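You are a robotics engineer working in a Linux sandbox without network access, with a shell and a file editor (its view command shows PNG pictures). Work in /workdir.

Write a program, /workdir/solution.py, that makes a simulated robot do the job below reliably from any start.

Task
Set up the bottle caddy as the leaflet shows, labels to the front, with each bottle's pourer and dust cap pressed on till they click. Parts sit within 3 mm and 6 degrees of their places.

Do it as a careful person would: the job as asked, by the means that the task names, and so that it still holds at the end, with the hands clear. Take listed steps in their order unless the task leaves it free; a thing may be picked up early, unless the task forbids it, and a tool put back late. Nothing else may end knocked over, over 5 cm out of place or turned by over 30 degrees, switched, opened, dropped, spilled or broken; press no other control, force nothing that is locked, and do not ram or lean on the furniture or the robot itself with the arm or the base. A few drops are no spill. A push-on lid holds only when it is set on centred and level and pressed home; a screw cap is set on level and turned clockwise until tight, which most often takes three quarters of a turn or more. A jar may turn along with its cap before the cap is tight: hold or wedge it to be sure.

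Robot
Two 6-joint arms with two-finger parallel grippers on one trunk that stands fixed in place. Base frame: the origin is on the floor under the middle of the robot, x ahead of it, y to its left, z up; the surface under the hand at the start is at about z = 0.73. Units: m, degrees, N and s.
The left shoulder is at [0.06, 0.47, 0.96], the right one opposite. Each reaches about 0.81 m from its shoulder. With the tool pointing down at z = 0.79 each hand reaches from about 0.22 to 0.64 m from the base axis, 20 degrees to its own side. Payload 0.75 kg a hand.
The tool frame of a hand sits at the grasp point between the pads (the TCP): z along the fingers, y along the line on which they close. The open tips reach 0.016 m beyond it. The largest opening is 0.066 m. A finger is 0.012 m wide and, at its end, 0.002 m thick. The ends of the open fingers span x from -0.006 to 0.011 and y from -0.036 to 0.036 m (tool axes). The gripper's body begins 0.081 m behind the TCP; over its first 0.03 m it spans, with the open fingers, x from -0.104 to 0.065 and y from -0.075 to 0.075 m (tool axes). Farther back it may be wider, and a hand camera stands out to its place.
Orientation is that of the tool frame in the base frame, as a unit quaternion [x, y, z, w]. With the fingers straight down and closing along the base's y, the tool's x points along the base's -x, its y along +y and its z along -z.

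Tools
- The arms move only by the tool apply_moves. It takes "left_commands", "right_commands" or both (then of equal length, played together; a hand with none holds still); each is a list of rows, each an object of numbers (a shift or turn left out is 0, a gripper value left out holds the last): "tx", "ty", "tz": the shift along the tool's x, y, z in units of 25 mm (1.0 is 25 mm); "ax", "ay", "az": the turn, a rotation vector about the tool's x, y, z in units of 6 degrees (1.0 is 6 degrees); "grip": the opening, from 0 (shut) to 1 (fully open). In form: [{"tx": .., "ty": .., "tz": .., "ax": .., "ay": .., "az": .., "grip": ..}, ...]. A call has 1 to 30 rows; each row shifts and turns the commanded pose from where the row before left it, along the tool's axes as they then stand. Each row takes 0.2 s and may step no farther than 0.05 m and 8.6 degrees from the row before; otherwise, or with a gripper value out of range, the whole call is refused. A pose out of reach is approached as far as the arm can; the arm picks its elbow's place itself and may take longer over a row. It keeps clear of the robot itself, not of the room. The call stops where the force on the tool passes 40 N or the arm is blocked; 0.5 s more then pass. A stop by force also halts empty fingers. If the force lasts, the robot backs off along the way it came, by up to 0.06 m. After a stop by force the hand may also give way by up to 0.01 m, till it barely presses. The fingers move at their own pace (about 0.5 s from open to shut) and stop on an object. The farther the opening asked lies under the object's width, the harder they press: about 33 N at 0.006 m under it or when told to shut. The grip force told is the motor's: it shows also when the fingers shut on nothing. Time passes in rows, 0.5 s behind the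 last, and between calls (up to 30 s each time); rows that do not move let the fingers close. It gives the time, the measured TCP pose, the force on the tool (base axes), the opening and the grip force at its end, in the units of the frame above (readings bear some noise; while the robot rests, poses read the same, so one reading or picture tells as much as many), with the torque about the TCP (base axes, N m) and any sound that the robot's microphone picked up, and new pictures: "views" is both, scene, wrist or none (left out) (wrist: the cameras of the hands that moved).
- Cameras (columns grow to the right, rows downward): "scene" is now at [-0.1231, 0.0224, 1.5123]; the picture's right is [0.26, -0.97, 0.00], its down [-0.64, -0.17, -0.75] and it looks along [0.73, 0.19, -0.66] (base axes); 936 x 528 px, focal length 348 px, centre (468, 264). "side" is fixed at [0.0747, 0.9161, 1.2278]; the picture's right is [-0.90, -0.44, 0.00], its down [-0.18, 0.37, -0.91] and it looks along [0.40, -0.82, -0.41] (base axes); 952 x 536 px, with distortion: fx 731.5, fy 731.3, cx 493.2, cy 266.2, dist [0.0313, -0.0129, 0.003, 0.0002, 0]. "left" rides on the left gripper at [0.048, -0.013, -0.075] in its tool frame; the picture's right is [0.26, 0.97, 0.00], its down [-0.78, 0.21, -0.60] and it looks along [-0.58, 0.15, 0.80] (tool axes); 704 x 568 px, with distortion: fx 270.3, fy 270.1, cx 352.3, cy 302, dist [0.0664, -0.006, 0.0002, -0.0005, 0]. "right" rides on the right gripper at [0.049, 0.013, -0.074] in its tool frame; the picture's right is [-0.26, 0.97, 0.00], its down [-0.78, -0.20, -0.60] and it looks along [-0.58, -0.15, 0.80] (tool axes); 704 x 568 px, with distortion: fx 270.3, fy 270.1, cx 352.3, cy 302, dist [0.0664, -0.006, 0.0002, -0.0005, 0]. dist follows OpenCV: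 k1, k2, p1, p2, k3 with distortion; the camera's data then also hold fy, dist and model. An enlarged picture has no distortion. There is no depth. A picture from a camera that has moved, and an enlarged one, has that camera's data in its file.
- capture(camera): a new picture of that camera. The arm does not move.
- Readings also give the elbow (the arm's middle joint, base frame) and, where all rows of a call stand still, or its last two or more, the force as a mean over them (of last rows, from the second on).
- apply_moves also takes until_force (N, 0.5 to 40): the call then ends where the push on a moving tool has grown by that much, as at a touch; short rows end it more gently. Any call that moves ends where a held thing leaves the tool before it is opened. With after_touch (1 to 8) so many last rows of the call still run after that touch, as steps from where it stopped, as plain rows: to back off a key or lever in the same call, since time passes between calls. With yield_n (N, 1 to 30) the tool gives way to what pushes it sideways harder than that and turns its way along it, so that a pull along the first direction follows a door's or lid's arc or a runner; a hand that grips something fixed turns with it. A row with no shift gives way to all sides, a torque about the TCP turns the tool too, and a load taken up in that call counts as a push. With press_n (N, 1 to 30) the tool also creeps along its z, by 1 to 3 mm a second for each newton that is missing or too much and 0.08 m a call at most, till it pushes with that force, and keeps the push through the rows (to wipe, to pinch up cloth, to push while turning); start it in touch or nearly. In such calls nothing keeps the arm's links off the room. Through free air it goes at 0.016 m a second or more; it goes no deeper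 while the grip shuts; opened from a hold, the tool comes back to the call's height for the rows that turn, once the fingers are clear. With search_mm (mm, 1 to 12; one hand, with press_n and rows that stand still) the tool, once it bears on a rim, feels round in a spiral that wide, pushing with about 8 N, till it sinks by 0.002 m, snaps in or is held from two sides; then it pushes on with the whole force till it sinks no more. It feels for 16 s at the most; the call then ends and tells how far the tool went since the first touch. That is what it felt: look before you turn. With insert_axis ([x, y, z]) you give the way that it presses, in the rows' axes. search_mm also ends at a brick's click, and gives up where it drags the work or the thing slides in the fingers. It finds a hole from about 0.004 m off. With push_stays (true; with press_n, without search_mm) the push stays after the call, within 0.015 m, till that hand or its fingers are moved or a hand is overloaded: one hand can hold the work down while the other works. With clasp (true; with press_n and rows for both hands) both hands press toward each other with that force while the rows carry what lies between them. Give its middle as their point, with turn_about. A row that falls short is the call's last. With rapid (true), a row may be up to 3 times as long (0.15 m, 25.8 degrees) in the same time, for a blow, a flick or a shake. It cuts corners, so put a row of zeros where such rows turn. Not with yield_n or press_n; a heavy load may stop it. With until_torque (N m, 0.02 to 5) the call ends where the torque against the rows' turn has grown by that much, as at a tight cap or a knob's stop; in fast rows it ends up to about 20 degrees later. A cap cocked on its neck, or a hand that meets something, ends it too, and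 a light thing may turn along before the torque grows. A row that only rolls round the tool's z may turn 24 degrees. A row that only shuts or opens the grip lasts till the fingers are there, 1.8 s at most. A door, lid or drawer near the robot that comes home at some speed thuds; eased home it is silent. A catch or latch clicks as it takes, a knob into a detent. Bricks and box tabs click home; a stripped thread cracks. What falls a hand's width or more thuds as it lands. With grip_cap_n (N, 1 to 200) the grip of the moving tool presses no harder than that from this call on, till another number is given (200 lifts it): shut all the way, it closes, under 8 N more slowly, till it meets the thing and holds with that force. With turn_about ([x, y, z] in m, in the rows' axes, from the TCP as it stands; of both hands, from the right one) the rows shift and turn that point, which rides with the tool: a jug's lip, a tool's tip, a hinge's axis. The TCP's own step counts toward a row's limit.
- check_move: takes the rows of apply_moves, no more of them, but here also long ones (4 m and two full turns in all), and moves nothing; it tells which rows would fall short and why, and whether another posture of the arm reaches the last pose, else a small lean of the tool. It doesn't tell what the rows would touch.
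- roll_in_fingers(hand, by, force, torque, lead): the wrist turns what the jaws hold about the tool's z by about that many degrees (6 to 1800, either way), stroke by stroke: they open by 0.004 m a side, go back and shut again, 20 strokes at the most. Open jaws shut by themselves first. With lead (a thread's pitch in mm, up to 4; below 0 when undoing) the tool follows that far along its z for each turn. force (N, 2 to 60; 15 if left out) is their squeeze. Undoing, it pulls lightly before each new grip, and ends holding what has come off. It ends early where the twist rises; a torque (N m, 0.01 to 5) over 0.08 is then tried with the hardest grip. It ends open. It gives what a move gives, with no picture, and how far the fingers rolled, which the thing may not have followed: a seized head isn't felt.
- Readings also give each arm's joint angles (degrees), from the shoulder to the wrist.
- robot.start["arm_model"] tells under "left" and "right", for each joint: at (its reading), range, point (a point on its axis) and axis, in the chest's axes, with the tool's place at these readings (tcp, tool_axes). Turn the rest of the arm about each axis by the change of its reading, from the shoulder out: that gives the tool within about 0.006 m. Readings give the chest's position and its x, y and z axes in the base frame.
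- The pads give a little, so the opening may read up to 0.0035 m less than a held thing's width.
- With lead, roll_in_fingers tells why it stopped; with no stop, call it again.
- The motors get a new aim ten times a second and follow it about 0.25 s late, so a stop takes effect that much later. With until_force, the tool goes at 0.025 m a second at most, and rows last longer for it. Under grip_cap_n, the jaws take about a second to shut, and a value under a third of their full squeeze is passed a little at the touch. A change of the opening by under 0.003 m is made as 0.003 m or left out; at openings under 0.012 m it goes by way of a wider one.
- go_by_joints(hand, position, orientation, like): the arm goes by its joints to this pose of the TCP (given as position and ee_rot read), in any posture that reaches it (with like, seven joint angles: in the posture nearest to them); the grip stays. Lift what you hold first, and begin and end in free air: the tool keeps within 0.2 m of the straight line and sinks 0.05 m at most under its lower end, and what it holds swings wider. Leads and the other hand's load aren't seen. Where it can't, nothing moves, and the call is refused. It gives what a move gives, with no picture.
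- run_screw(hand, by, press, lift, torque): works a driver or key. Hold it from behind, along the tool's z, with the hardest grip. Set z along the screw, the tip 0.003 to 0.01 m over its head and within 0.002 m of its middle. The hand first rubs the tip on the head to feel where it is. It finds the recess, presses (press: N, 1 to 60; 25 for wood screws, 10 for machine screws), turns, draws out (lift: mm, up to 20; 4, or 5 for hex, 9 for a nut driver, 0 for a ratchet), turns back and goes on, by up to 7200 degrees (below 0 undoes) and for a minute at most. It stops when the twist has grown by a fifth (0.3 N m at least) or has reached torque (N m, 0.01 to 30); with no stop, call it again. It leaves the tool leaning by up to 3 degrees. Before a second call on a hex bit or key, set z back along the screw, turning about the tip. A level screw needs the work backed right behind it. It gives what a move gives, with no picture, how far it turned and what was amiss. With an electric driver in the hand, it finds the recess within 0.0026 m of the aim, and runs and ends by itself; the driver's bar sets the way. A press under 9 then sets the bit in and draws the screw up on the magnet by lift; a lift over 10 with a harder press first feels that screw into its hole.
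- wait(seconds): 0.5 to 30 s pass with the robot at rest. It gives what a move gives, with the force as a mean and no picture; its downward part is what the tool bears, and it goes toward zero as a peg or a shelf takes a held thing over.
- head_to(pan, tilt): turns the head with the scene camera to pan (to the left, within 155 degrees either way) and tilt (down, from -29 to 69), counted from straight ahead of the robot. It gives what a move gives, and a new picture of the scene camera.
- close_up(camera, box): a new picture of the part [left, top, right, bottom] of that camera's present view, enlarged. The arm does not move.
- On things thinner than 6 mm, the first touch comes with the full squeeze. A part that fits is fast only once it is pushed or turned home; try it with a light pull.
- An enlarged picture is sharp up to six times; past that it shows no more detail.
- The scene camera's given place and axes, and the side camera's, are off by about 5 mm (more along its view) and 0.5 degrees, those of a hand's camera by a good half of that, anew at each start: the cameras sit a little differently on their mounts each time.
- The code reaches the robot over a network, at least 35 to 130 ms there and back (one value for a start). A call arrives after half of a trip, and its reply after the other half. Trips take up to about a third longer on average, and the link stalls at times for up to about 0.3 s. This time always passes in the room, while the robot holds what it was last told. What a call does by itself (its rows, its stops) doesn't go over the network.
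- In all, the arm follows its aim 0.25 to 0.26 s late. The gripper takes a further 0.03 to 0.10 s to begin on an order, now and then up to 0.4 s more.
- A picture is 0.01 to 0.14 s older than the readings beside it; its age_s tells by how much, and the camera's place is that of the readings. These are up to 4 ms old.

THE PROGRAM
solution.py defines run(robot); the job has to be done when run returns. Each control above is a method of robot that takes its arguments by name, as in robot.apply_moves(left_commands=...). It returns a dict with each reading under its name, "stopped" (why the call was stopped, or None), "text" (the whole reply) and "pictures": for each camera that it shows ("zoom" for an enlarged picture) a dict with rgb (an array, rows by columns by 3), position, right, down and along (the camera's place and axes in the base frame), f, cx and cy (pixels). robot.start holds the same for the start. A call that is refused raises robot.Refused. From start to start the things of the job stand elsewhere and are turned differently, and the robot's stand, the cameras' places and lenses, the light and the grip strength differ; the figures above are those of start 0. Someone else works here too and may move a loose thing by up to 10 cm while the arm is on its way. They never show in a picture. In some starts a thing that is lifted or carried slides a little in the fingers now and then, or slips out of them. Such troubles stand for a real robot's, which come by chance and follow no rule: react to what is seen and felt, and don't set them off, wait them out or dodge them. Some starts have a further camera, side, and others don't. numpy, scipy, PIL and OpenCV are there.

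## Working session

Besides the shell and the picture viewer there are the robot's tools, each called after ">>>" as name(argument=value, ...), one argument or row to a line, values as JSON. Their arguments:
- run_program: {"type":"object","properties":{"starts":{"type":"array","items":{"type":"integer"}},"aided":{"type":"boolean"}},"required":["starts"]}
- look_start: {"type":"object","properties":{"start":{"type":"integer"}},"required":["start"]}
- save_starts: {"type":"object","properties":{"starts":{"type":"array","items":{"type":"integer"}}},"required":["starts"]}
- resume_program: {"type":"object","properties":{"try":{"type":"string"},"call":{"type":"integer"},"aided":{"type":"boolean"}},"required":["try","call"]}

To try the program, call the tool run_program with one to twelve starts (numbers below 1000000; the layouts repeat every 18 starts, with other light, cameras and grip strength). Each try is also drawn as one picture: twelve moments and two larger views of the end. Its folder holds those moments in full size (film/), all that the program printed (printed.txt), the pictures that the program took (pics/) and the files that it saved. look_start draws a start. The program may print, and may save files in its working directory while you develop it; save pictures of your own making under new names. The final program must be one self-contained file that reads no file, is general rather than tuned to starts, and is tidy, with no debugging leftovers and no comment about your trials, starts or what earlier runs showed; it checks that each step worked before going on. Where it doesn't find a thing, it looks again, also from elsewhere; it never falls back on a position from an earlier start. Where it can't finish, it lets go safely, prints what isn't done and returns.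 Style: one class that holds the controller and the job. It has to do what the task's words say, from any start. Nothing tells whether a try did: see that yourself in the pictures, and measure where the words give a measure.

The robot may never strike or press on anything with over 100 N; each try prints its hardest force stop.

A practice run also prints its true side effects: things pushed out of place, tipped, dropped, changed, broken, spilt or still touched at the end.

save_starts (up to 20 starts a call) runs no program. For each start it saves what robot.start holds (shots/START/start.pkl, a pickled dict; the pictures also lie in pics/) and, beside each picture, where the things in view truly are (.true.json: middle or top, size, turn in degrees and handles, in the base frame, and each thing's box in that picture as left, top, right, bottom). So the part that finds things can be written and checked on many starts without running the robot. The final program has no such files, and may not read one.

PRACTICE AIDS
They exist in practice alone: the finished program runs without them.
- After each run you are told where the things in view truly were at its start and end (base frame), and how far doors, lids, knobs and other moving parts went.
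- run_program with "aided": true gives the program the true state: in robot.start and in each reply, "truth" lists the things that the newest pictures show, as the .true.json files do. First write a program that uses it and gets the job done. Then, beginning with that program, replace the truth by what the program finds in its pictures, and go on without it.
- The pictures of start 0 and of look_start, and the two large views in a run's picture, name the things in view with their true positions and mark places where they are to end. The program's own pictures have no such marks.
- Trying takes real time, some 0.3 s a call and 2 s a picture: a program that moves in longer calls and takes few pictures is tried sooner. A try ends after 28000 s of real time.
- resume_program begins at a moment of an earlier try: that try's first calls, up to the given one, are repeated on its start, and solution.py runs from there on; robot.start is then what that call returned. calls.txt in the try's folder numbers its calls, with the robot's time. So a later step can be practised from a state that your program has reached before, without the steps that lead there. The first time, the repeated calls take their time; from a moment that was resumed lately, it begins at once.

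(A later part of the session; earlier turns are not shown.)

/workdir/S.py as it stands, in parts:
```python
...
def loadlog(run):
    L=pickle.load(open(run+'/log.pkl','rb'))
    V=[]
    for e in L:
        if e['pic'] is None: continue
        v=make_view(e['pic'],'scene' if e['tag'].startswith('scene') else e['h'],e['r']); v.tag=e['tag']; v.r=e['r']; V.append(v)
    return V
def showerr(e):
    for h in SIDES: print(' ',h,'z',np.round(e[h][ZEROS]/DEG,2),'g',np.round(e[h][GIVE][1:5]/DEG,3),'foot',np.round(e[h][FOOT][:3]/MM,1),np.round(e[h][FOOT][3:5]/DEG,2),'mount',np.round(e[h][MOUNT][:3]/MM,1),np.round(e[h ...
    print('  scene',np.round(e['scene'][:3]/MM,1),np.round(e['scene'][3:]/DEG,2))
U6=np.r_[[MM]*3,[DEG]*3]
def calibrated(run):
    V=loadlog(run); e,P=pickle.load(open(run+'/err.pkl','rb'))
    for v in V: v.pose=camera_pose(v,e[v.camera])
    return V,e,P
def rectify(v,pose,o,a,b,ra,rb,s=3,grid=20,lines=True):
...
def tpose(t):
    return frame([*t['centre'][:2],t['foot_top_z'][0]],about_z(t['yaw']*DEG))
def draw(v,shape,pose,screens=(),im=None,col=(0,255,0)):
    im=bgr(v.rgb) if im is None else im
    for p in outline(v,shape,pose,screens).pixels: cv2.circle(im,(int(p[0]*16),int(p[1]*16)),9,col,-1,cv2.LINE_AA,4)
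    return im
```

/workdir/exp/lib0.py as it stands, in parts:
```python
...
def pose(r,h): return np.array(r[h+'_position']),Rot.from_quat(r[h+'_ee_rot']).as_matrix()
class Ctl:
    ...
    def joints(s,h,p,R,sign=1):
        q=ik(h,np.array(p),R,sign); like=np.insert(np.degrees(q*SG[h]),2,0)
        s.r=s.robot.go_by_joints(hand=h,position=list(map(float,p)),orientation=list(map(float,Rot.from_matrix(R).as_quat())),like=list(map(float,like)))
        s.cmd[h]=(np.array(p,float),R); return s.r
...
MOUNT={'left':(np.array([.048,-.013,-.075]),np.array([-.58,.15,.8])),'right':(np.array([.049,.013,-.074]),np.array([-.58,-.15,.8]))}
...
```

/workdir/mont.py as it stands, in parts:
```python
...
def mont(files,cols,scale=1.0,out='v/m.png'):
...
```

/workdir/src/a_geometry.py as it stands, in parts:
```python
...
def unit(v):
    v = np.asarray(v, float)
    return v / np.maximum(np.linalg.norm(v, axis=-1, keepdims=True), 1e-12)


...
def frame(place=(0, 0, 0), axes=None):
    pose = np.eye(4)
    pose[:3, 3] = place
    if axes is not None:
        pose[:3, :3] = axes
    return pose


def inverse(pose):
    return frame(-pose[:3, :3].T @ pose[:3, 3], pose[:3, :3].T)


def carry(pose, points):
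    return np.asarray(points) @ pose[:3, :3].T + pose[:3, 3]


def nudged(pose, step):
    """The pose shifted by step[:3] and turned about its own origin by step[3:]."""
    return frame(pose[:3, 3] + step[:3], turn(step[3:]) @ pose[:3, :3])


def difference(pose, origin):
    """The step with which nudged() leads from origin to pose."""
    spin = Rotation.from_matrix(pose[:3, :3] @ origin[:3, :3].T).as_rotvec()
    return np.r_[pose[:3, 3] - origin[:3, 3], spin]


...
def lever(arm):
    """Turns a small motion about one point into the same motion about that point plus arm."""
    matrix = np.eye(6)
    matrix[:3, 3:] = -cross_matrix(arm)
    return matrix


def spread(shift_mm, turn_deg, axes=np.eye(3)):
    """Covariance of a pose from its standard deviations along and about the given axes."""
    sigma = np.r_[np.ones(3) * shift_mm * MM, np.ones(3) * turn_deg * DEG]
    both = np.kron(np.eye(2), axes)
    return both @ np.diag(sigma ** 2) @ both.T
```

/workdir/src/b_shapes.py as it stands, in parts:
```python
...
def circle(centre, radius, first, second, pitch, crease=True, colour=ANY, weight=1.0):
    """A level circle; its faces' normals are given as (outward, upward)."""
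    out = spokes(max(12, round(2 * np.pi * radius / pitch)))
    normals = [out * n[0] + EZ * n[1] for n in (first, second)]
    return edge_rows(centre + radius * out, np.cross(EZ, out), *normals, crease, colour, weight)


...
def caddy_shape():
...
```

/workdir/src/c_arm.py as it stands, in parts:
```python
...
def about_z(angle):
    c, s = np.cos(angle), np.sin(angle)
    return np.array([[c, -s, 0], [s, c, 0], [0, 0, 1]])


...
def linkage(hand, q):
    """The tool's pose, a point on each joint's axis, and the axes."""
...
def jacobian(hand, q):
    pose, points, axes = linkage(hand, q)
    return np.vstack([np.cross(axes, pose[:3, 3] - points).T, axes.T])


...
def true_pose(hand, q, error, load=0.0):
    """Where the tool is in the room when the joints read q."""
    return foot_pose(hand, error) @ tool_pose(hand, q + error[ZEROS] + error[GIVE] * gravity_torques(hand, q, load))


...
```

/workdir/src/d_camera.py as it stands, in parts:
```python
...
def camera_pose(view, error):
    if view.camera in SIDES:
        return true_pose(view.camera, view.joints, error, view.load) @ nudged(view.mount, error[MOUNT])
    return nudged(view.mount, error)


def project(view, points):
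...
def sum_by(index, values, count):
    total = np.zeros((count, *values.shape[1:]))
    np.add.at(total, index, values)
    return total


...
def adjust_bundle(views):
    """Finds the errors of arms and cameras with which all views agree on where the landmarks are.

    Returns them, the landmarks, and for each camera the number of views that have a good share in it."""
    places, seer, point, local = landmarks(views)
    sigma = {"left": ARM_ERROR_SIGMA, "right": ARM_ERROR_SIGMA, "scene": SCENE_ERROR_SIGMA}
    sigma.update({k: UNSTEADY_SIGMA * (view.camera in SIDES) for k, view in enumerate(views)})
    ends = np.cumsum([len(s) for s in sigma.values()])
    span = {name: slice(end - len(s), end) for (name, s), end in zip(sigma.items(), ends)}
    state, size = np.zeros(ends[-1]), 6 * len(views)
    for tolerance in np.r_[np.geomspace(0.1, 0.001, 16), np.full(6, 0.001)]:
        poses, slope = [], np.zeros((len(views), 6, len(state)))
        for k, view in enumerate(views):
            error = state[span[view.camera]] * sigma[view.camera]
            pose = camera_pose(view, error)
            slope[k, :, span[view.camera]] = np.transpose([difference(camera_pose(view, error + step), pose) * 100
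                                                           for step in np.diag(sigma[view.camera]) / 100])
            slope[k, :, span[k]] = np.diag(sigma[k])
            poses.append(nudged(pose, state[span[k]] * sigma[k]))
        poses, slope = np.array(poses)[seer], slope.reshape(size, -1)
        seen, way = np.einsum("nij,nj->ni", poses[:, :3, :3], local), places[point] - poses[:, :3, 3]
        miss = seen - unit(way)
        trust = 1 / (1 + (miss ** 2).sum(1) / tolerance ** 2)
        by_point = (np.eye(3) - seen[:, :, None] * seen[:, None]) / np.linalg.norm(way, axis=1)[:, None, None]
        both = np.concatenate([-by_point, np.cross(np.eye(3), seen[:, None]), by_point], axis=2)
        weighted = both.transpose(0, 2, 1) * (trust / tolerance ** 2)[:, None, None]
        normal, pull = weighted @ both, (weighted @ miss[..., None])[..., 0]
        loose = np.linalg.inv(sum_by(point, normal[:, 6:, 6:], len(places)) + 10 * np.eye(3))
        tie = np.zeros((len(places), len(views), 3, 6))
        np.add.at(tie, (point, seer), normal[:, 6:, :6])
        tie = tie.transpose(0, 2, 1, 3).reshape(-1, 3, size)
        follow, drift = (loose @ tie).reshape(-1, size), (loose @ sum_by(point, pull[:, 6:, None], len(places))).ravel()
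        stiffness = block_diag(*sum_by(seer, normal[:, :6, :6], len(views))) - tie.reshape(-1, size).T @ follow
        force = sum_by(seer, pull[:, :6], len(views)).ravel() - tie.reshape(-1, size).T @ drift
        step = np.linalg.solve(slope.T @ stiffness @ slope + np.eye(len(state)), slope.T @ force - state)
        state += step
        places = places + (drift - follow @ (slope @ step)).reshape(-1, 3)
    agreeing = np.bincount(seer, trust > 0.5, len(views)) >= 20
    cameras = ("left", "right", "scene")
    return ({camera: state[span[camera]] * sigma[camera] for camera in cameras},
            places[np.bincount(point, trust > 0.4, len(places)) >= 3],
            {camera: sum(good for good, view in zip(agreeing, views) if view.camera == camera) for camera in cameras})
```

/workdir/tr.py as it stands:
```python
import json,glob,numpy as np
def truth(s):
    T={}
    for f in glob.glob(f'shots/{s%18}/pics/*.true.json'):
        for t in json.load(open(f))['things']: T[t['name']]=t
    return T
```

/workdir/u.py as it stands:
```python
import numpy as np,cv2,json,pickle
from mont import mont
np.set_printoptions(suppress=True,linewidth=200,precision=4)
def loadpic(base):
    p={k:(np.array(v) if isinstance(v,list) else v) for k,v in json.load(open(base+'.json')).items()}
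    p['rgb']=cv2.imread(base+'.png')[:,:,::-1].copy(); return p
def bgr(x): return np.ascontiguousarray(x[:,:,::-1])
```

```bash
cd /workdir; cat >> S.py <<'E'
def gauged(s):
    V,e,P=calibrated(f'runs/007_start{s}'); T=tr.truth(s); G=tpose(T['bottle caddy'])@inverse(pickle.load(open(f'runs/007_start{s}/caddy.pkl','rb')))
    for v in V: v.pose=G@v.pose
    return V,T,carry(G,P)
def sideview(v,p,r,z,s,grid,lines=True):
    d=unit((v.pose[:3,3]-p)*[1,1,0]); return rectify(v,frame(p),[0,0,0],np.cross(EZ,d),EZ,(-r,r),z,s,grid,lines)
E
python3 - <<'E'
import sys; sys.path[:0]=['/workdir']
from S import *
V,T,P=gauged(3)
p=lambda n:tpose(T[n])[:3,3]
B=tpose(T['square red bitter bottle']); Y=tpose(T['square pimento dram bottle'])
ims=[sideview(V[125],p('yellow pourer'),24,(85,15),10,5),sideview(V[128],p('yellow pourer'),24,(85,15),10,5),
rectify(V[4],B,[0,-23,0],EX,EZ,(-48,48),(135,-5),5,10),rectify(V[82],Y,[0,-23,0],EX,EZ,(-48,48),(135,-5),5,10),
sideview(V[82],Y[:3,3],48,(140,0),5,10),sideview(V[4],B[:3,3],48,(140,0),5,10),
rectify(V[146],frame(p('yellow dust cap'),about_z(T['yellow dust cap']['yaw']*DEG)),[0,0,7.5],EX,EY,(-16,16),(23,-23),15,5),
rectify(V[152],frame(p('yellow dust cap'),about_z(T['yellow dust cap']['yaw']*DEG)),[0,0,7.5],EX,EY,(-16,16),(23,-23),15,5)]
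print(T['yellow dust cap'],T['green dust cap'])
for i,n in((125,'yellow pourer'),(128,'yellow pourer'),(82,'square pimento dram bottle'),(4,'square red bitter bottle')): d=V[i].pose[:3,3]-p(n); print(np.hypot(*d[:2]),d[2])
mont(ims,4,1,'v/a.png')
E
```

```text
{'name': 'yellow dust cap', 'centre': [0.469, -0.251, 0.737], 'size': [0.015, 0.015, 0.024], 'yaw': 106.0, 'tilt': 90, 'foot_top_z': [0.73, 0.745], 'box': [42, 158, 74, 173]} {'name': 'green dust cap', 'centre': [0.63, -0.219, 0.737], 'size': [0.015, 0.015, 0.024], 'yaw': -169.0, 'tilt': 90, 'foot_top_z': [0.73, 0.745]}
0.11116680394260349 0.18582440889706942
0.10484645189211822 0.20654578866935103
0.20434118204568424 0.24303627143255102
0.6855635781762284 0.7667556913997229
```

View /workdir/v/a.png

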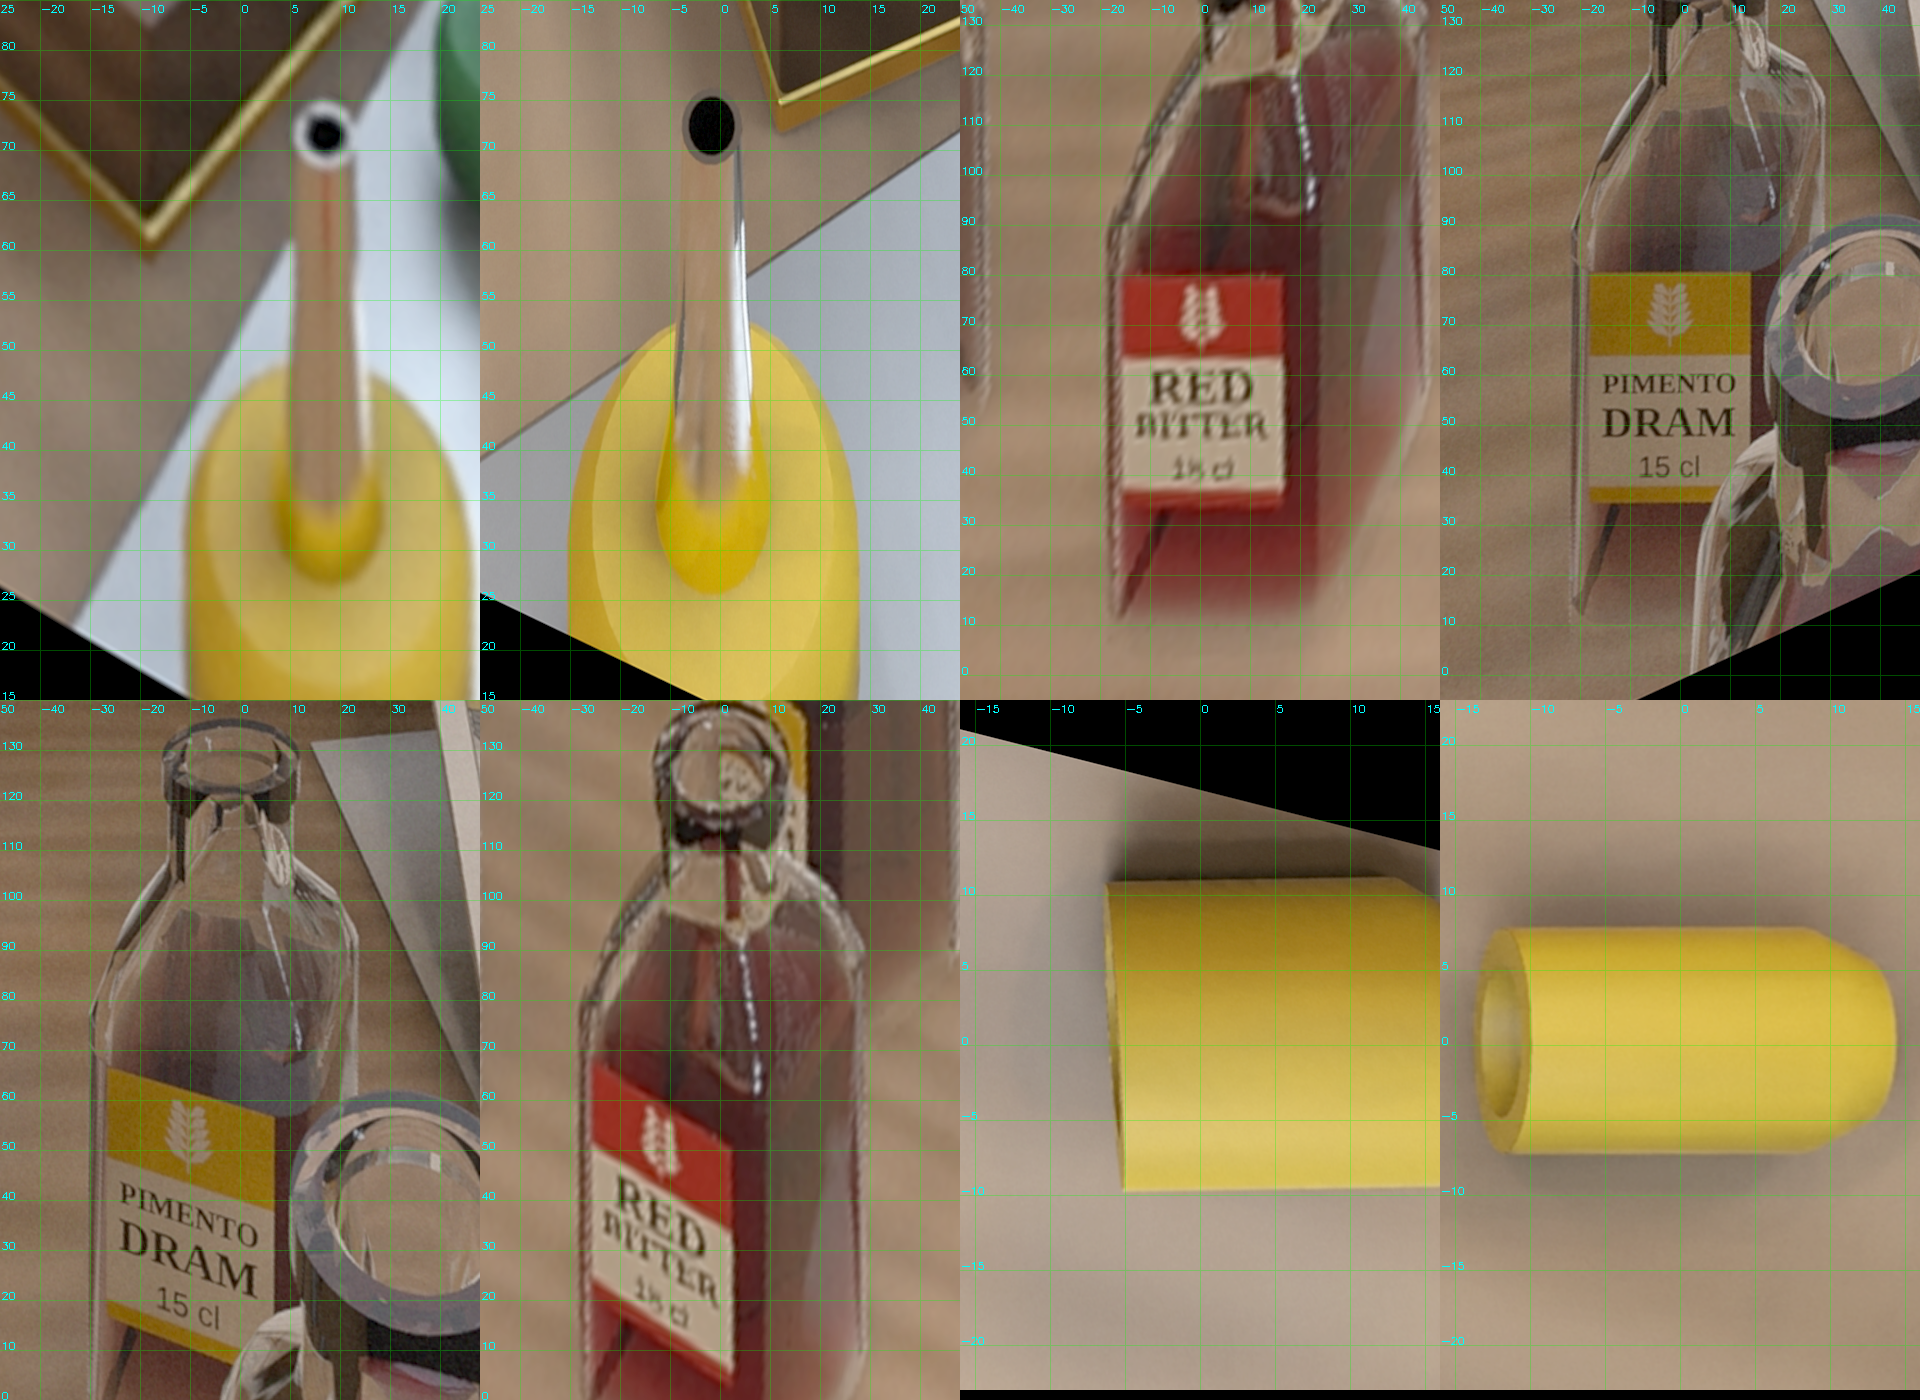

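```bash
cd /workdir; python3 - <<'E'
import sys; sys.path[:0]=['/workdir']
from S import *
V,T,P=gauged(3); C=tpose(T['bottle caddy'])
for i in [81,91,95,105,115,117,123,125,127,135,137,145,147,151]:
    v=V[i]; f=fit(v,caddy_shape(),C,spread(6,2),[])
    print(i,np.round(v.joints/DEG,1),np.round(difference(V[i+1].pose,v.pose)/U6,1),np.round(v.r[v.camera+'_position'],3), f and (np.round(difference(f.pose,C)/U6,1),round(f.match,2),round(f.share,2)))
E
```

```text
81 [-22.5  -0.8 125.4   0.1  10.9   0.3] [ 0.  0.  0. -0. -0.  0.] [0.468 0.301 0.948] (array([ 2.9,  0.4, -2.1, -0. ,  0.1,  0. ]), np.float64(0.78), 0.36)
91 [-27.1  21.1  88.7  32.   49.2 -61.5] [ 0.  0.  0.  0. -0. -0.] [0.564 0.302 0.952] None
95 [-10.1  -2.2 127.1  -0.   10.5  -0. ] [ 0.  -0.  -0.1  0.   0.   0. ] [0.487 0.394 0.948] None
105 [-49.1   7.2 138.2   0.1 -10.   -0. ] [ 0.  0.  0. -0.  0.  0.] [0.326 0.162 0.861] (array([10.4, 15.6,  1.7,  0.2, -0.4,  1.7]), np.float64(0.66), 1.0)
115 [ 51.8  23.  114.7   2.   -2.1  -2. ] [0. 0. 0. 0. 0. 0.] [ 0.378 -0.066  0.849] (array([ 3. , -4.9,  0.8,  0.2,  0.7, -0.8]), np.float64(0.7), 1.0)
117 [ 41.8  28.   98.6  43.5  36.  -77.3] [-0.   0.  -0.1 -0.   0.  -0. ] [ 0.389 -0.068  0.853] (array([-0.4, -0. ,  0.2, -0.3,  0.4, -0.4]), np.float64(0.68), 0.92)
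123 [39.7 26.5 82.2 -0.  71.9 -0. ] [0. 0. 0. 0. 0. 0.] [ 0.421 -0.17   0.906] (array([-0.6, -0.3,  0.2, -0.3, -0.3,  0. ]), np.float64(0.48), 1.0)
125 [ 39.4   6.8 127.1   1.7   1.6  -1.8] [ 0.  0.  0. -0.  0.  0.] [ 0.408 -0.184  0.9  ] (array([ 6.8, -8.5, -0.3, -0.1,  0.5, -0.9]), np.float64(0.74), 1.0)
127 [ 28.   13.1 111.7  42.3  38.2 -77. ] [ 0.  0.  0.  0.  0. -0.] [ 0.417 -0.186  0.903] (array([-1.5, -0.7,  1. , -0.1,  0.4,  0. ]), np.float64(0.71), 1.0)
135 [ 41.2   5.6 146.7   0.9 -16.9  -0.8] [ 0.  0.  0. -0. -0.  0.] [ 0.338 -0.228  0.845] (array([-8.9,  1.5, -3.6, -2.9, -1.6,  0.7]), np.float64(0.28), 1.0)
137 [  26.2    8.8  132.7   62.8   29.3 -103.9] [-0.1  0.   0.   0.   0.  -0. ] [ 0.349 -0.231  0.848] (array([-1. ,  0.1,  0.1, -0.1,  0.1, -0.2]), np.float64(0.67), 1.0)
145 [ 27.9  16.3 131.7  -1.4 -12.6   0.9] [-0.   0.  -0.2 -0.   0.   0. ] [ 0.449 -0.263  0.835] (array([ 2.7, -4.9, -1.1, -2.7, -1.6,  0.9]), np.float64(0.44), 0.57)
147 [ 16.4  20.4 116.6  56.2  30.  -93.6] [-0.1  0.   0.   0.   0.  -0. ] [ 0.461 -0.265  0.837] (array([-0.7,  1.3, -0.5,  0.1, -0.2,  0.3]), np.float64(0.26), 1.0)
151 [ 28.1  30.4  88.7  -0.   61.5 -99.9] [ 0.  0.  0.  0.  0. -0.] [ 0.469 -0.252  0.843] (array([ 0.3,  0.1,  0.3,  0.1, -0.4, -0.3]), np.float64(0.34), 1.0)
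```

```bash
cd /workdir; python3 - <<'E'
import sys; sys.path[:0]=['/workdir']
from S import *
V,T,P=gauged(3); C=tpose(T['bottle caddy'])
ims=[]
for i in [81,105,115,125,135,145]:
    v=V[i]; im=draw(v,caddy_shape(),C)
    for p in project(v,P): cv2.circle(im,(int(p[0]),int(p[1])),1,(0,0,255))
    ims.append(im); print(i,v.r['text'][:700].replace('\n',' | ') if i in(105,145) else '', v.r[v.camera+'_force'])
mont(ims,3,.9,'v/a.png')
E
grep -v "^$" runs/007_start3/printed.txt | tail -20 | cut -c1-200; ls runs/007_start3
```

```text
81  [1.1, 0.4, 5.9]
105 time_s: 329.1 | left_position: [0.3263, 0.1623, 0.8612] | left_ee_rot: [0.385, 0.841, -0.158, 0.345] | left_force: [2.1, -1.5, 6.5] | left_moment: [0.33, 0.24, -0.05] | left_finger_gap: 0.066 | left_grasp_force: 0.0 | left_joint angles: [49.1, 7.2, 0.0, 138.2, -0.1, -10.0, 0.0] | left_elbow: [0.123, 0.397, 1.25] | right_position: [0.2224, -0.5879, 1.0266] | right_ee_rot: [0.301, 0.953, 0.001, -0.007] | right_force: [7.0, -3.8, 1.4] | right_moment: [-0.1, -0.3, -0.06] | right_finger_gap: 0.066 | right_grasp_force: 0.0 | right_joint angles: [-35.9, -29.5, 0.0, 124.1, -0.1, 86.2, -0.8] | right_elbow: [-0.0171, -0.4139, 1.2511] | left joints allow a turn about the tool's z of: [180.0, -180.0] | chest position: [-0.0001, 0.0001, 0. [2.1, -1.5, 6.5]
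115  [1.7, 2.6, 5.6]
125  [1.6, 1.8, 6.5]
135  [0.4, 2.7, 6.6]
145 time_s: 435.2 | left_position: [0.2216, 0.5884, 1.0262] | left_ee_rot: [-0.303, 0.953, -0.002, -0.006] | left_force: [7.7, 3.2, 0.8] | left_moment: [0.21, -0.25, 0.05] | left_finger_gap: 0.066 | left_grasp_force: 0.1 | left_joint angles: [-36.2, -29.5, 0.0, 124.2, 0.0, 86.2, -1.1] | left_elbow: [-0.0169, 0.4132, 1.25] | right_position: [0.4489, -0.2627, 0.8346] | right_ee_rot: [-0.227, 0.897, 0.093, 0.369] | right_force: [1.9, 2.6, 6.0] | right_moment: [-0.15, 0.34, -0.06] | right_finger_gap: 0.066 | right_grasp_force: 0.0 | right_joint angles: [27.9, 16.3, 0.0, 131.7, -1.4, -12.6, 0.9] | right_elbow: [0.1852, -0.4042, 1.2308] | right joints allow a turn about the tool's z of: [170.0, -180.0] | chest position: [-0.0001, 0.0001 [1.9, 2.6, 6.0]
refused square pimento dram bottle 0 0 0 unsupported operand type(s) for *: 'NoneType' and 
refused square pimento dram bottle 0 0 100 unsupported operand type(s) for *: 'NoneType' and 
refused square pimento dram bottle 0 0 -100 unsupported operand type(s) for *: 'NoneType' and 
caddy.pkl
calls.txt
err.pkl
film
film.png
log.pkl
pics
printed.txt
solution.py
```

View /workdir/v/a.png

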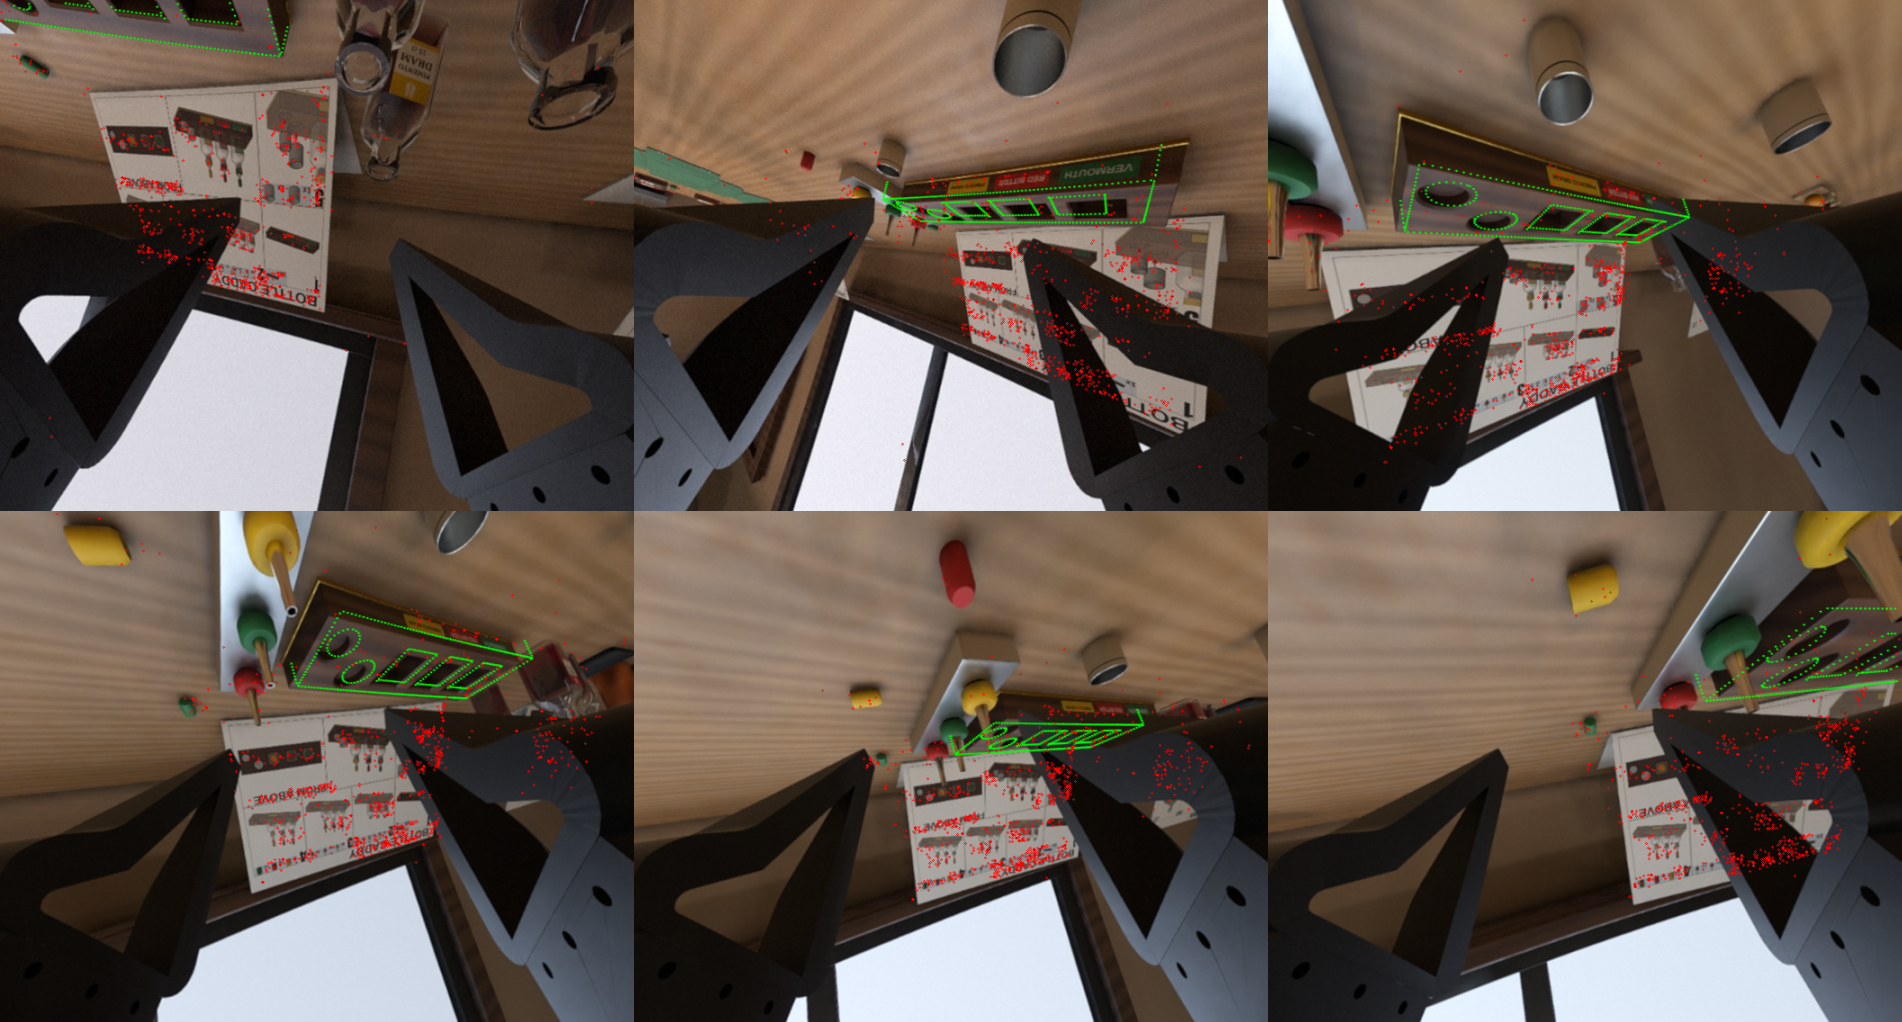

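```bash
cd /workdir; cat > exp/c3.py <<'E'
import sys; sys.path[:0]=['/workdir']
from S import *
src=open('src/d_camera.py').read()
src=src.replace("UNSTEADY_SIGMA * (view.camera in SIDES)","UNSTEADY_SIGMA * (view.camera in SIDES)*(50 if view.tag=='near' else 1)").replace("    cameras = (","    global DBG; DBG=[(state[span[k]]*sigma[k],(trust[seer==k]>.5).sum()) for k in range(len(views))]\n    cameras = (")
exec(src)
V=loadlog('runs/007_start3')
for i,v in enumerate(V): v.i=i
W=[v for v in V if v.tag in('scenez','near') or v.tag=='rand' and (v.joints[4]<.5 or v.i%2)]
e,P,n=adjust_bundle(W); showerr(e); out=[]
for v,(d,k) in zip(W,DBG):
    if v.camera=='scene': continue
    c=camera_pose(v,e[v.camera]); out.append((v.i,nudged(c,d),k))
    if v.tag=='rand' and v.joints[4]>.5 or k<12: continue
    q=v.joints+e[v.camera][ZEROS]; Tq,pts,ax=linkage(v.camera,q); dw=lever(pts[3]-c[:3,3])@d; R=about_z(q[0])
    print(v.i,v.tag,v.camera[0],k,np.round(v.joints/DEG).astype(int),'wrist',np.round(R.T@dw[:3]/MM,1),np.round(R.T@dw[3:]/DEG,2))
pickle.dump(out,open('runs/007_start3/free.pkl','wb'))
E
python3 exp/c3.py
```

```text
  left z [ 0.14  0.    0.23 -0.89 -4.59 -1.16] g [-0.015 -0.035  0.09   0.12 ] foot [-12.5   1.9   1.2] [-0.19 -0.11] mount [0.1 1.2 0.1] [ 0.18  0.14 -0.02]
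  right z [-1.51 -0.37 -0.01  4.11  1.43  1.26] g [ 0.018 -0.059  0.08   0.02 ] foot [ 3.8 -1.3  1.8] [0.11 0.14] mount [ 0.5  1.8 -3.3] [-0.1   0.03 -0.01]
  scene [ 0.1  2.1 -0.7] [ 0.22 -0.38 -0.38]
7 rand l 106 [-31   8 117 -54 -11 -39] wrist [ 0.1 -0.3  0.1] [-0.02 -0.04 -0.07]
8 rand l 88 [-56  -9 122  55  13 -27] wrist [ 0.1 -0.  -0.2] [-0.11  0.14 -0.1 ]
12 rand l 114 [-36   2 134 -33 -20 -84] wrist [0.  0.1 0.1] [ 0.06 -0.    0.05]
16 rand l 116 [-19   1 129  44 -18  50] wrist [ 0.   0.2 -0. ] [-0.03 -0.03  0.05]
17 rand l 125 [-38  -2 132 -15 -12 -16] wrist [-0.3  0.4  0.1] [0.14 0.15 0.31]
22 rand l 96 [-39  24 105 -59 -21 -99] wrist [ 0.1 -0.2  0.5] [-0.   -0.13 -0.12]
24 rand l 112 [ -39    4  106  -31   16 -127] wrist [ 0.3 -0.1  0. ] [-0.04 -0.12 -0.1 ]
25 rand l 112 [-23   4 105   3  22 114] wrist [-0.3 -0.5  0. ] [-0.07  0.01 -0.15]
27 rand l 105 [-54   8 126 -64 -26  63] wrist [ 0.  -0.1  0.2] [ 0.05 -0.04 -0.06]
31 rand l 70 [-20 -13 133  21  19  27] wrist [-0.2 -0.4  0. ] [-0.09  0.02 -0.21]
32 rand l 159 [ -28   13  113   47  -13 -116] wrist [-0.2  0.4  0.4] [ 0.06 -0.18  0.21]
33 rand l 69 [-47 -13 122 -36  20 -97] wrist [ 0.8  0.  -0.2] [-0.05 -0.29 -0.25]
34 rand l 119 [-42   6 109  63  27  22] wrist [-0.2 -0.1 -0.1] [-0.07  0.13 -0.05]
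37 rand l 144 [-45  -5 134 -38 -14 -31] wrist [-0.2  0.2 -0.1] [0.04 0.23 0.21]
41 rand l 105 [-22   1 133  65 -30 -71] wrist [ 0.1  0.1 -0. ] [-0.02 -0.02 -0.02]
42 rand l 117 [-46   0 132 -57 -19  61] wrist [-0.   0.1 -0.1] [-0.    0.03 -0.01]
43 rand r 173 [ 54   2 126  -5 -13  41] wrist [-0.   0.1  0.1] [-0.05  0.02 -0.09]
47 rand r 78 [ 29   1 108  17  23 150] wrist [ 0. -0. -0.] [ 0.01 -0.01  0.04]
48 rand r 146 [ 32   8 121 -68 -15 142] wrist [0. 0. 0.] [-0.02 -0.04  0.01]
50 rand r 144 [ 47  -4 109 -20  24  80] wrist [ 0.  -0.  -0.1] [ 0.02 -0.    0.  ]
52 rand r 60 [ 53  -7 126  35  23  51] wrist [ 0. -0.  0.] [-0.01 -0.04  0.04]
53 rand r 187 [ 40   7 126 -56 -23  90] wrist [ 0. -0.  0.] [ 0.   -0.03  0.03]
54 rand r 138 [ 63  -6 118 -37  22  20] wrist [-0.   0.1  0.1] [ 0.03 -0.01 -0.03]
56 rand r 144 [ 63  -1 104 -15  21  47] wrist [ 0.1  0.  -0. ] [ 0.03 -0.    0.04]
58 rand r 105 [ 58   3 131  58 -23 146] wrist [-0.1  0.   0.1] [-0.01 -0.    0.03]
59 rand r 52 [ 40 -12 122 -25  28 131] wrist [ 0.  -0.  -0.1] [ 0.02 -0.02  0.  ]
60 rand r 110 [ 38   0 117 -49  21  17] wrist [0.1 0.1 0. ] [-0.01  0.01  0.02]
63 rand r 116 [  50    9  121   37  -13 -111] wrist [0.1 0.1 0. ] [-0.06  0.06 -0.05]
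68 rand r 105 [ 40   1 132  65 -20 154] wrist [ 0.  -0.  -0.1] [0.01 0.02 0.03]
72 rand r 130 [ 60  -2 132  66 -25 159] wrist [-0.1  0.1  0. ] [ 0.03 -0.01 -0.01]
73 rand r 37 [ 20   6 128 -12 -19 139] wrist [-0. -0.  0.] [-0.01 -0.   -0.03]
74 rand r 80 [ 32 -17 123 -14  19  -8] wrist [0.  0.1 0. ] [ 0.03 -0.02  0.06]
78 rand r 122 [ 36   0 123  66 -15 107] wrist [ 0.1  0.1 -0. ] [ 0.02  0.07 -0.  ]
79 near l 67 [-22  23  78   0  80   0] wrist [ 0.7 -1.   0.2] [0.05 0.01 0.11]
81 near l 81 [-23  -1 125   0  11   0] wrist [-0.5 -0.5 -0.5] [-0.23 -0.14 -0.3 ]
83 near l 50 [-34   8 109  36  45 -69] wrist [ 0.1 -1.3 -1.1] [ 0.05 -0.19  0.01]
85 near l 41 [-23  23  78   0  80 100] wrist [-0.4 -0.1  0.8] [ 0.08 -0.04  0.1 ]
87 near l 19 [ -23   23   78    0   80 -100] wrist [ 2.4  0.6 -2.1] [0.26 0.24 0.05]
89 near l 53 [-18  13 107   0  15   0] wrist [-0.4 -0.5  0. ] [-0.1  -0.01 -0.18]
91 near l 45 [-27  21  89  32  49 -62] wrist [ 0.4 -1.1  0. ] [-0.06 -0.   -0.02]
95 near l 64 [-10  -2 127   0  11   0] wrist [-0.3 -0.9 -0.3] [-0.14 -0.03 -0.16]
97 near l 12 [-22   6 111  37  44 -70] wrist [ 0.7 -1.3  0.2] [ 0.01 -0.03 -0.07]
99 near l 19 [-10  21  81   0  79 100] wrist [ 0.5 -0.6  1.5] [0.13 0.19 0.08]
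103 near l 59 [-49  22  98   0  61   0] wrist [0.7 0.4 0.7] [-0.07 -0.01  0.02]
105 near l 42 [-49   7 138   0 -10   0] wrist [0.3 0.6 0.7] [-0.91 -0.02 -2.78]
107 near l 113 [-62  12 123  54  32 -92] wrist [0.6 0.5 0.5] [-0.04  0.01 -0.03]
113 near r 45 [52 42 64  0 74  0] wrist [-0.3  1.3  0.3] [-0.18 -0.09 -0.12]
115 near r 74 [ 52  23 115   2  -2  -2] wrist [0.4 7.7 0.3] [-0.65 -0.01  0.4 ]
117 near r 37 [ 42  28  99  44  36 -77] wrist [-0.3  0.1  0.6] [-0.02 -0.04  0.01]
123 near r 88 [40 26 82  0 72  0] wrist [ 0.3 -0.1  0.7] [-0.05  0.05 -0.  ]
125 near r 124 [ 39   7 127   2   2  -2] wrist [0.1 6.8 1.4] [ 0.06 -0.    0.64]
127 near r 79 [ 28  13 112  42  38 -77] wrist [ 0.8 -0.4 -0. ] [0.03 0.02 0.05]
129 near r 17 [ 40  27  82   0  72 100] wrist [ 1.3 -2.5  1.2] [ 0.2   0.15 -0.07]
133 near r 53 [ 41  17 108   0  55   0] wrist [ 0.4 -0.   0.6] [-0.07 -0.02  0.01]
135 near r 81 [ 41   6 147   1 -17  -1] wrist [ 0.8 -0.5 -0.7] [-0.91 -0.04 -1.7 ]
137 near r 54 [  26    9  133   63   29 -104] wrist [ 0.1 -0.5  0.6] [0.03 0.02 0.03]
143 near r 42 [28 30 89  0 61  0] wrist [-0.7  1.1  1. ] [-0.2   0.01 -0.04]
145 near r 22 [ 28  16 132  -1 -13   1] wrist [ 0.2 -1.4  0.2] [-0.65  0.01 -1.19]
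147 near r 74 [ 16  20 117  56  30 -94] wrist [ 0.3 -0.3  0.1] [ 0.02 -0.05  0.07]
```

```bash
cd /workdir; cat > exp/c4.py <<'E'
import sys; sys.path[:0]=['/workdir','exp']
from S import *; import lib0 as l0, os
from scipy.optimize import least_squares
src=open('src/d_camera.py').read()
src=src.replace("UNSTEADY_SIGMA * (view.camera in SIDES)","UNSTEADY_SIGMA * (view.camera in SIDES)*10").replace("    cameras = (","    global DBG; N=sum_by(seer, normal[:, :6, :6], len(views)); DBG=[(state[span[k]]*sigma[k],N[k]) for k in range(len(views))]\n    cameras = (")
exec(src)
for s in(3,8,12):
    run=f'runs/007_start{s}'; V=loadlog(run); W=[v for v in V if v.tag in('scenez','rand')]
    if not os.path.exists(run+'/free2.pkl'):
        e,P,n=adjust_bundle(W); pickle.dump((e,[(nudged(camera_pose(v,e[v.camera]),d),N) for v,(d,N) in zip(W,DBG)]),open(run+'/free2.pkl','wb'))
    e,F=pickle.load(open(run+'/free2.pkl','rb'))
    for h in SIDES:
        D=[(v,c,np.linalg.cholesky(np.linalg.inv(np.linalg.inv(N)+spread(.05,.01))).T) for v,(c,N) in zip(W,F) if v.camera==h]
        def res(x,mode):
            o=[]
            for v,c,Wh in D:
                q=v.joints.copy()
                if 's' in mode: q+=np.linalg.solve(jacobian(h,q),np.r_[x[24:27]*8*MM,0,0,0])
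                er=x[:24]*ARM_ERROR_SIGMA
                if 'g' not in mode: er[GIVE]=0
                if 'k' in mode: er[ZEROS]+=x[27:33]*.02*(q-[0,.3,1.6,0,1,0])
                o.append(Wh@difference(c,true_pose(h,q,er)@nudged(v.mount,er[MOUNT])))
            return np.r_[np.ravel(o),x]
        for mode in('','g','s','sg','sgk'):
            r=least_squares(res,np.r_[e[h]/(ARM_ERROR_SIGMA+1e-12),np.zeros(9)],args=(mode,),loss='soft_l1',f_scale=2,max_nfev=6)
            print(s,h,'%-4s'%mode,'cost %.0f'%r.cost,'foot',np.round(r.x[12:15]*8,1),'shift',np.round(r.x[24:27]*8,1),'g',np.round((r.x[:24]*ARM_ERROR_SIGMA)[7:11]/DEG,3),np.round(r.x[27:]*2,2) if 'k' in mode else '')
E
python3 exp/c4.py
```

```text
3 left      cost 4107 foot [-28.4  -5.9  19.3] shift [0. 0. 0.] g [ 0.     0.048 -0.117 -0.069] 
3 left g    cost 3775 foot [-27.8  -6.   18.3] shift [0. 0. 0.] g [ 0.04   0.074 -0.118 -0.098] 
3 left s    cost 3778 foot [-23.5  -5.1  20.9] shift [-5.7 -1.8 -1.5] g [ 0.     0.048 -0.117 -0.068] 
3 left sg   cost 3719 foot [-24.3  -4.   20.5] shift [-4.  -1.9 -1.3] g [ 0.014  0.057 -0.137 -0.093] 
3 left sgk  cost 2362 foot [-25.1  -4.9  19.6] shift [-3.5 -3.1 -0.8] g [-0.003  0.051 -0.139 -0.061] [-1.3  -1.13 -1.47 -0.14 -0.59 -0.03]
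3 right      cost 3595 foot [-9.   5.8 17.9] shift [0. 0. 0.] g [ 0.025  0.048 -0.073 -0.028] 
3 right g    cost 2255 foot [-3.  12.  15.5] shift [0. 0. 0.] g [ 0.156  0.202  0.235 -0.054] 
3 right s    cost 3567 foot [-8.9  5.6 17.5] shift [-0.  -0.  -0.1] g [ 0.025  0.048 -0.073 -0.028] 
3 right sg   cost 1898 foot [10.1 32.6 15.5] shift [-14.3 -22.6   2.2] g [ 0.116  0.269  0.219 -0.011] 
3 right sgk  cost 1595 foot [-8.7  7.1 18.1] shift [ 0.4 -0.4  0.8] g [ 0.025  0.051 -0.08  -0.02 ] [-1.16 -0.53 -1.11 -0.03 -0.4  -0.04]
8 left      cost 3424 foot [-10.7  -9.6  10.6] shift [0. 0. 0.] g [ 0.005  0.05  -0.045 -0.048] 
8 left g    cost 2685 foot [ -8.1 -12.6   9.6] shift [0. 0. 0.] g [ 0.086  0.153  0.081 -0.209] 
8 left s    cost 3397 foot [-10.8  -9.4  10.3] shift [-0.3  0.   0.2] g [ 0.005  0.05  -0.045 -0.048] 
8 left sg   cost 2690 foot [-11.6  -5.8   8. ] shift [ 2.8 -5.6  2.6] g [ 0.065  0.112  0.029 -0.163] 
8 left sgk  cost 2181 foot [-10.8  -9.8  10.6] shift [-0.2 -0.4  0.5] g [ 0.005  0.051 -0.046 -0.045] [-0.6  -0.23 -0.53 -0.06 -0.09  0.03]
8 right      cost 4505 foot [-7.4  9.8  8.4] shift [0. 0. 0.] g [ 0.024  0.063 -0.043 -0.032] 
8 right g    cost 2962 foot [-2.8 14.   7.4] shift [0. 0. 0.] g [ 0.145  0.29   0.356 -0.107] 
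8 right s    cost 4598 foot [-7.3  9.5  8.4] shift [-0.5  0.6 -0. ] g [ 0.024  0.063 -0.043 -0.032] 
8 right sg   cost 2970 foot [-10.3  10.    7.1] shift [7.4 4.3 0.6] g [ 0.141  0.236  0.277 -0.05 ] 
8 right sgk  cost 2049 foot [-6.6  9.9  8.8] shift [0.7 0.6 0.6] g [ 0.021  0.066 -0.05  -0.024] [-1.13 -1.06 -1.51 -0.09 -0.34 -0.05]
12 left      cost 3220 foot [-11.2  -6.1  10.7] shift [0. 0. 0.] g [ 0.     0.032 -0.064 -0.051] 
12 left g    cost 2859 foot [-9.1 -8.8  8.6] shift [0. 0. 0.] g [ 0.057  0.095 -0.044 -0.169] 
12 left s    cost 3119 foot [-10.1 -13.3  12. ] shift [-0.5  7.4 -1.7] g [ 0.     0.046 -0.09  -0.072] 
12 left sg   cost 2615 foot [ -4.2 -16.6  12.8] shift [-3.5  7.8 -4.1] g [ 0.048  0.091 -0.057 -0.154] 
12 left sgk  cost 2166 foot [-9.2 -8.7  8.5] shift [-0.4 -0.4  0.4] g [-0.001  0.048 -0.096 -0.071] [-0.7  -0.31 -0.62 -0.04 -0.07  0.04]
12 right      cost 3428 foot [-3.7  4.2  4.4] shift [0. 0. 0.] g [ 0.023  0.051 -0.088 -0.043] 
12 right g    cost 2403 foot [0.7 8.3 2. ] shift [0. 0. 0.] g [ 0.126  0.239  0.228 -0.042] 
12 right s    cost 3459 foot [-3.7  4.3  3.9] shift [0.1 0.1 0.7] g [ 0.023  0.052 -0.088 -0.043] 
12 right sg   cost 2173 foot [11.3 24.4  0.2] shift [-10.9 -17.5   3.5] g [ 0.109  0.217  0.085 -0.041] 
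12 right sgk  cost 2038 foot [-3.8  4.3  3.7] shift [ 0.1 -0.1  0.6] g [ 0.023  0.054 -0.094 -0.037] [-0.87 -0.29 -0.74  0.01 -0.24  0.  ]
```

```bash
cd /workdir; python3 - <<'E'
s=open('/workdir/src/d_camera.py').read()
s=s.replace("""        seen, way = np.einsum("nij,nj->ni", poses[:, :3, :3], local), places[point] - poses[:, :3, 3]
        miss = seen - unit(way)
""","""        way = places[point] - poses[:, :3, 3]
        ray = unit(way)
        miss = np.einsum("nij,nj->ni", poses[:, :3, :3], local) - ray
""").replace("seen[:, :, None] * seen[:, None]","ray[:, :, None] * ray[:, None]").replace("seen[:, None]), by_point","ray[:, None]), by_point")
open('/workdir/src/d_camera.py','w').write(s)
E
rm runs/007*/free2.pkl; sed -i "s/,max_nfev=6)/,max_nfev=12)/; s/e\[h\]\/(ARM_ERROR_SIGMA+1e-12)/e[h]\/(ARM_ERROR_SIGMA+1e-12)/; s/loss='soft_l1'/diff_step=None,jac='3-point',loss='soft_l1'/; s/for mode in('','g','s','sg','sgk')/for mode in('','g','s','sg')/" exp/c4.py; time python3 exp/c4.py
```

```text
Traceback (most recent call last):
  File "/workdir/exp/c4.py", line 10, in <module>
    e,P,n=adjust_bundle(W); pickle.dump((e,[(nudged(camera_pose(v,e[v.camera]),d),N) for v,(d,N) in zip(W,DBG)]),open(run+'/free2.pkl','wb'))
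          ~~~~~~~~~~~~~^^^
  File "<string>", line 120, in adjust_bundle
numpy.linalg.LinAlgError: Singular matrix

real	0m28.246s
user	0m44.727s
sys	0m3.181s
```

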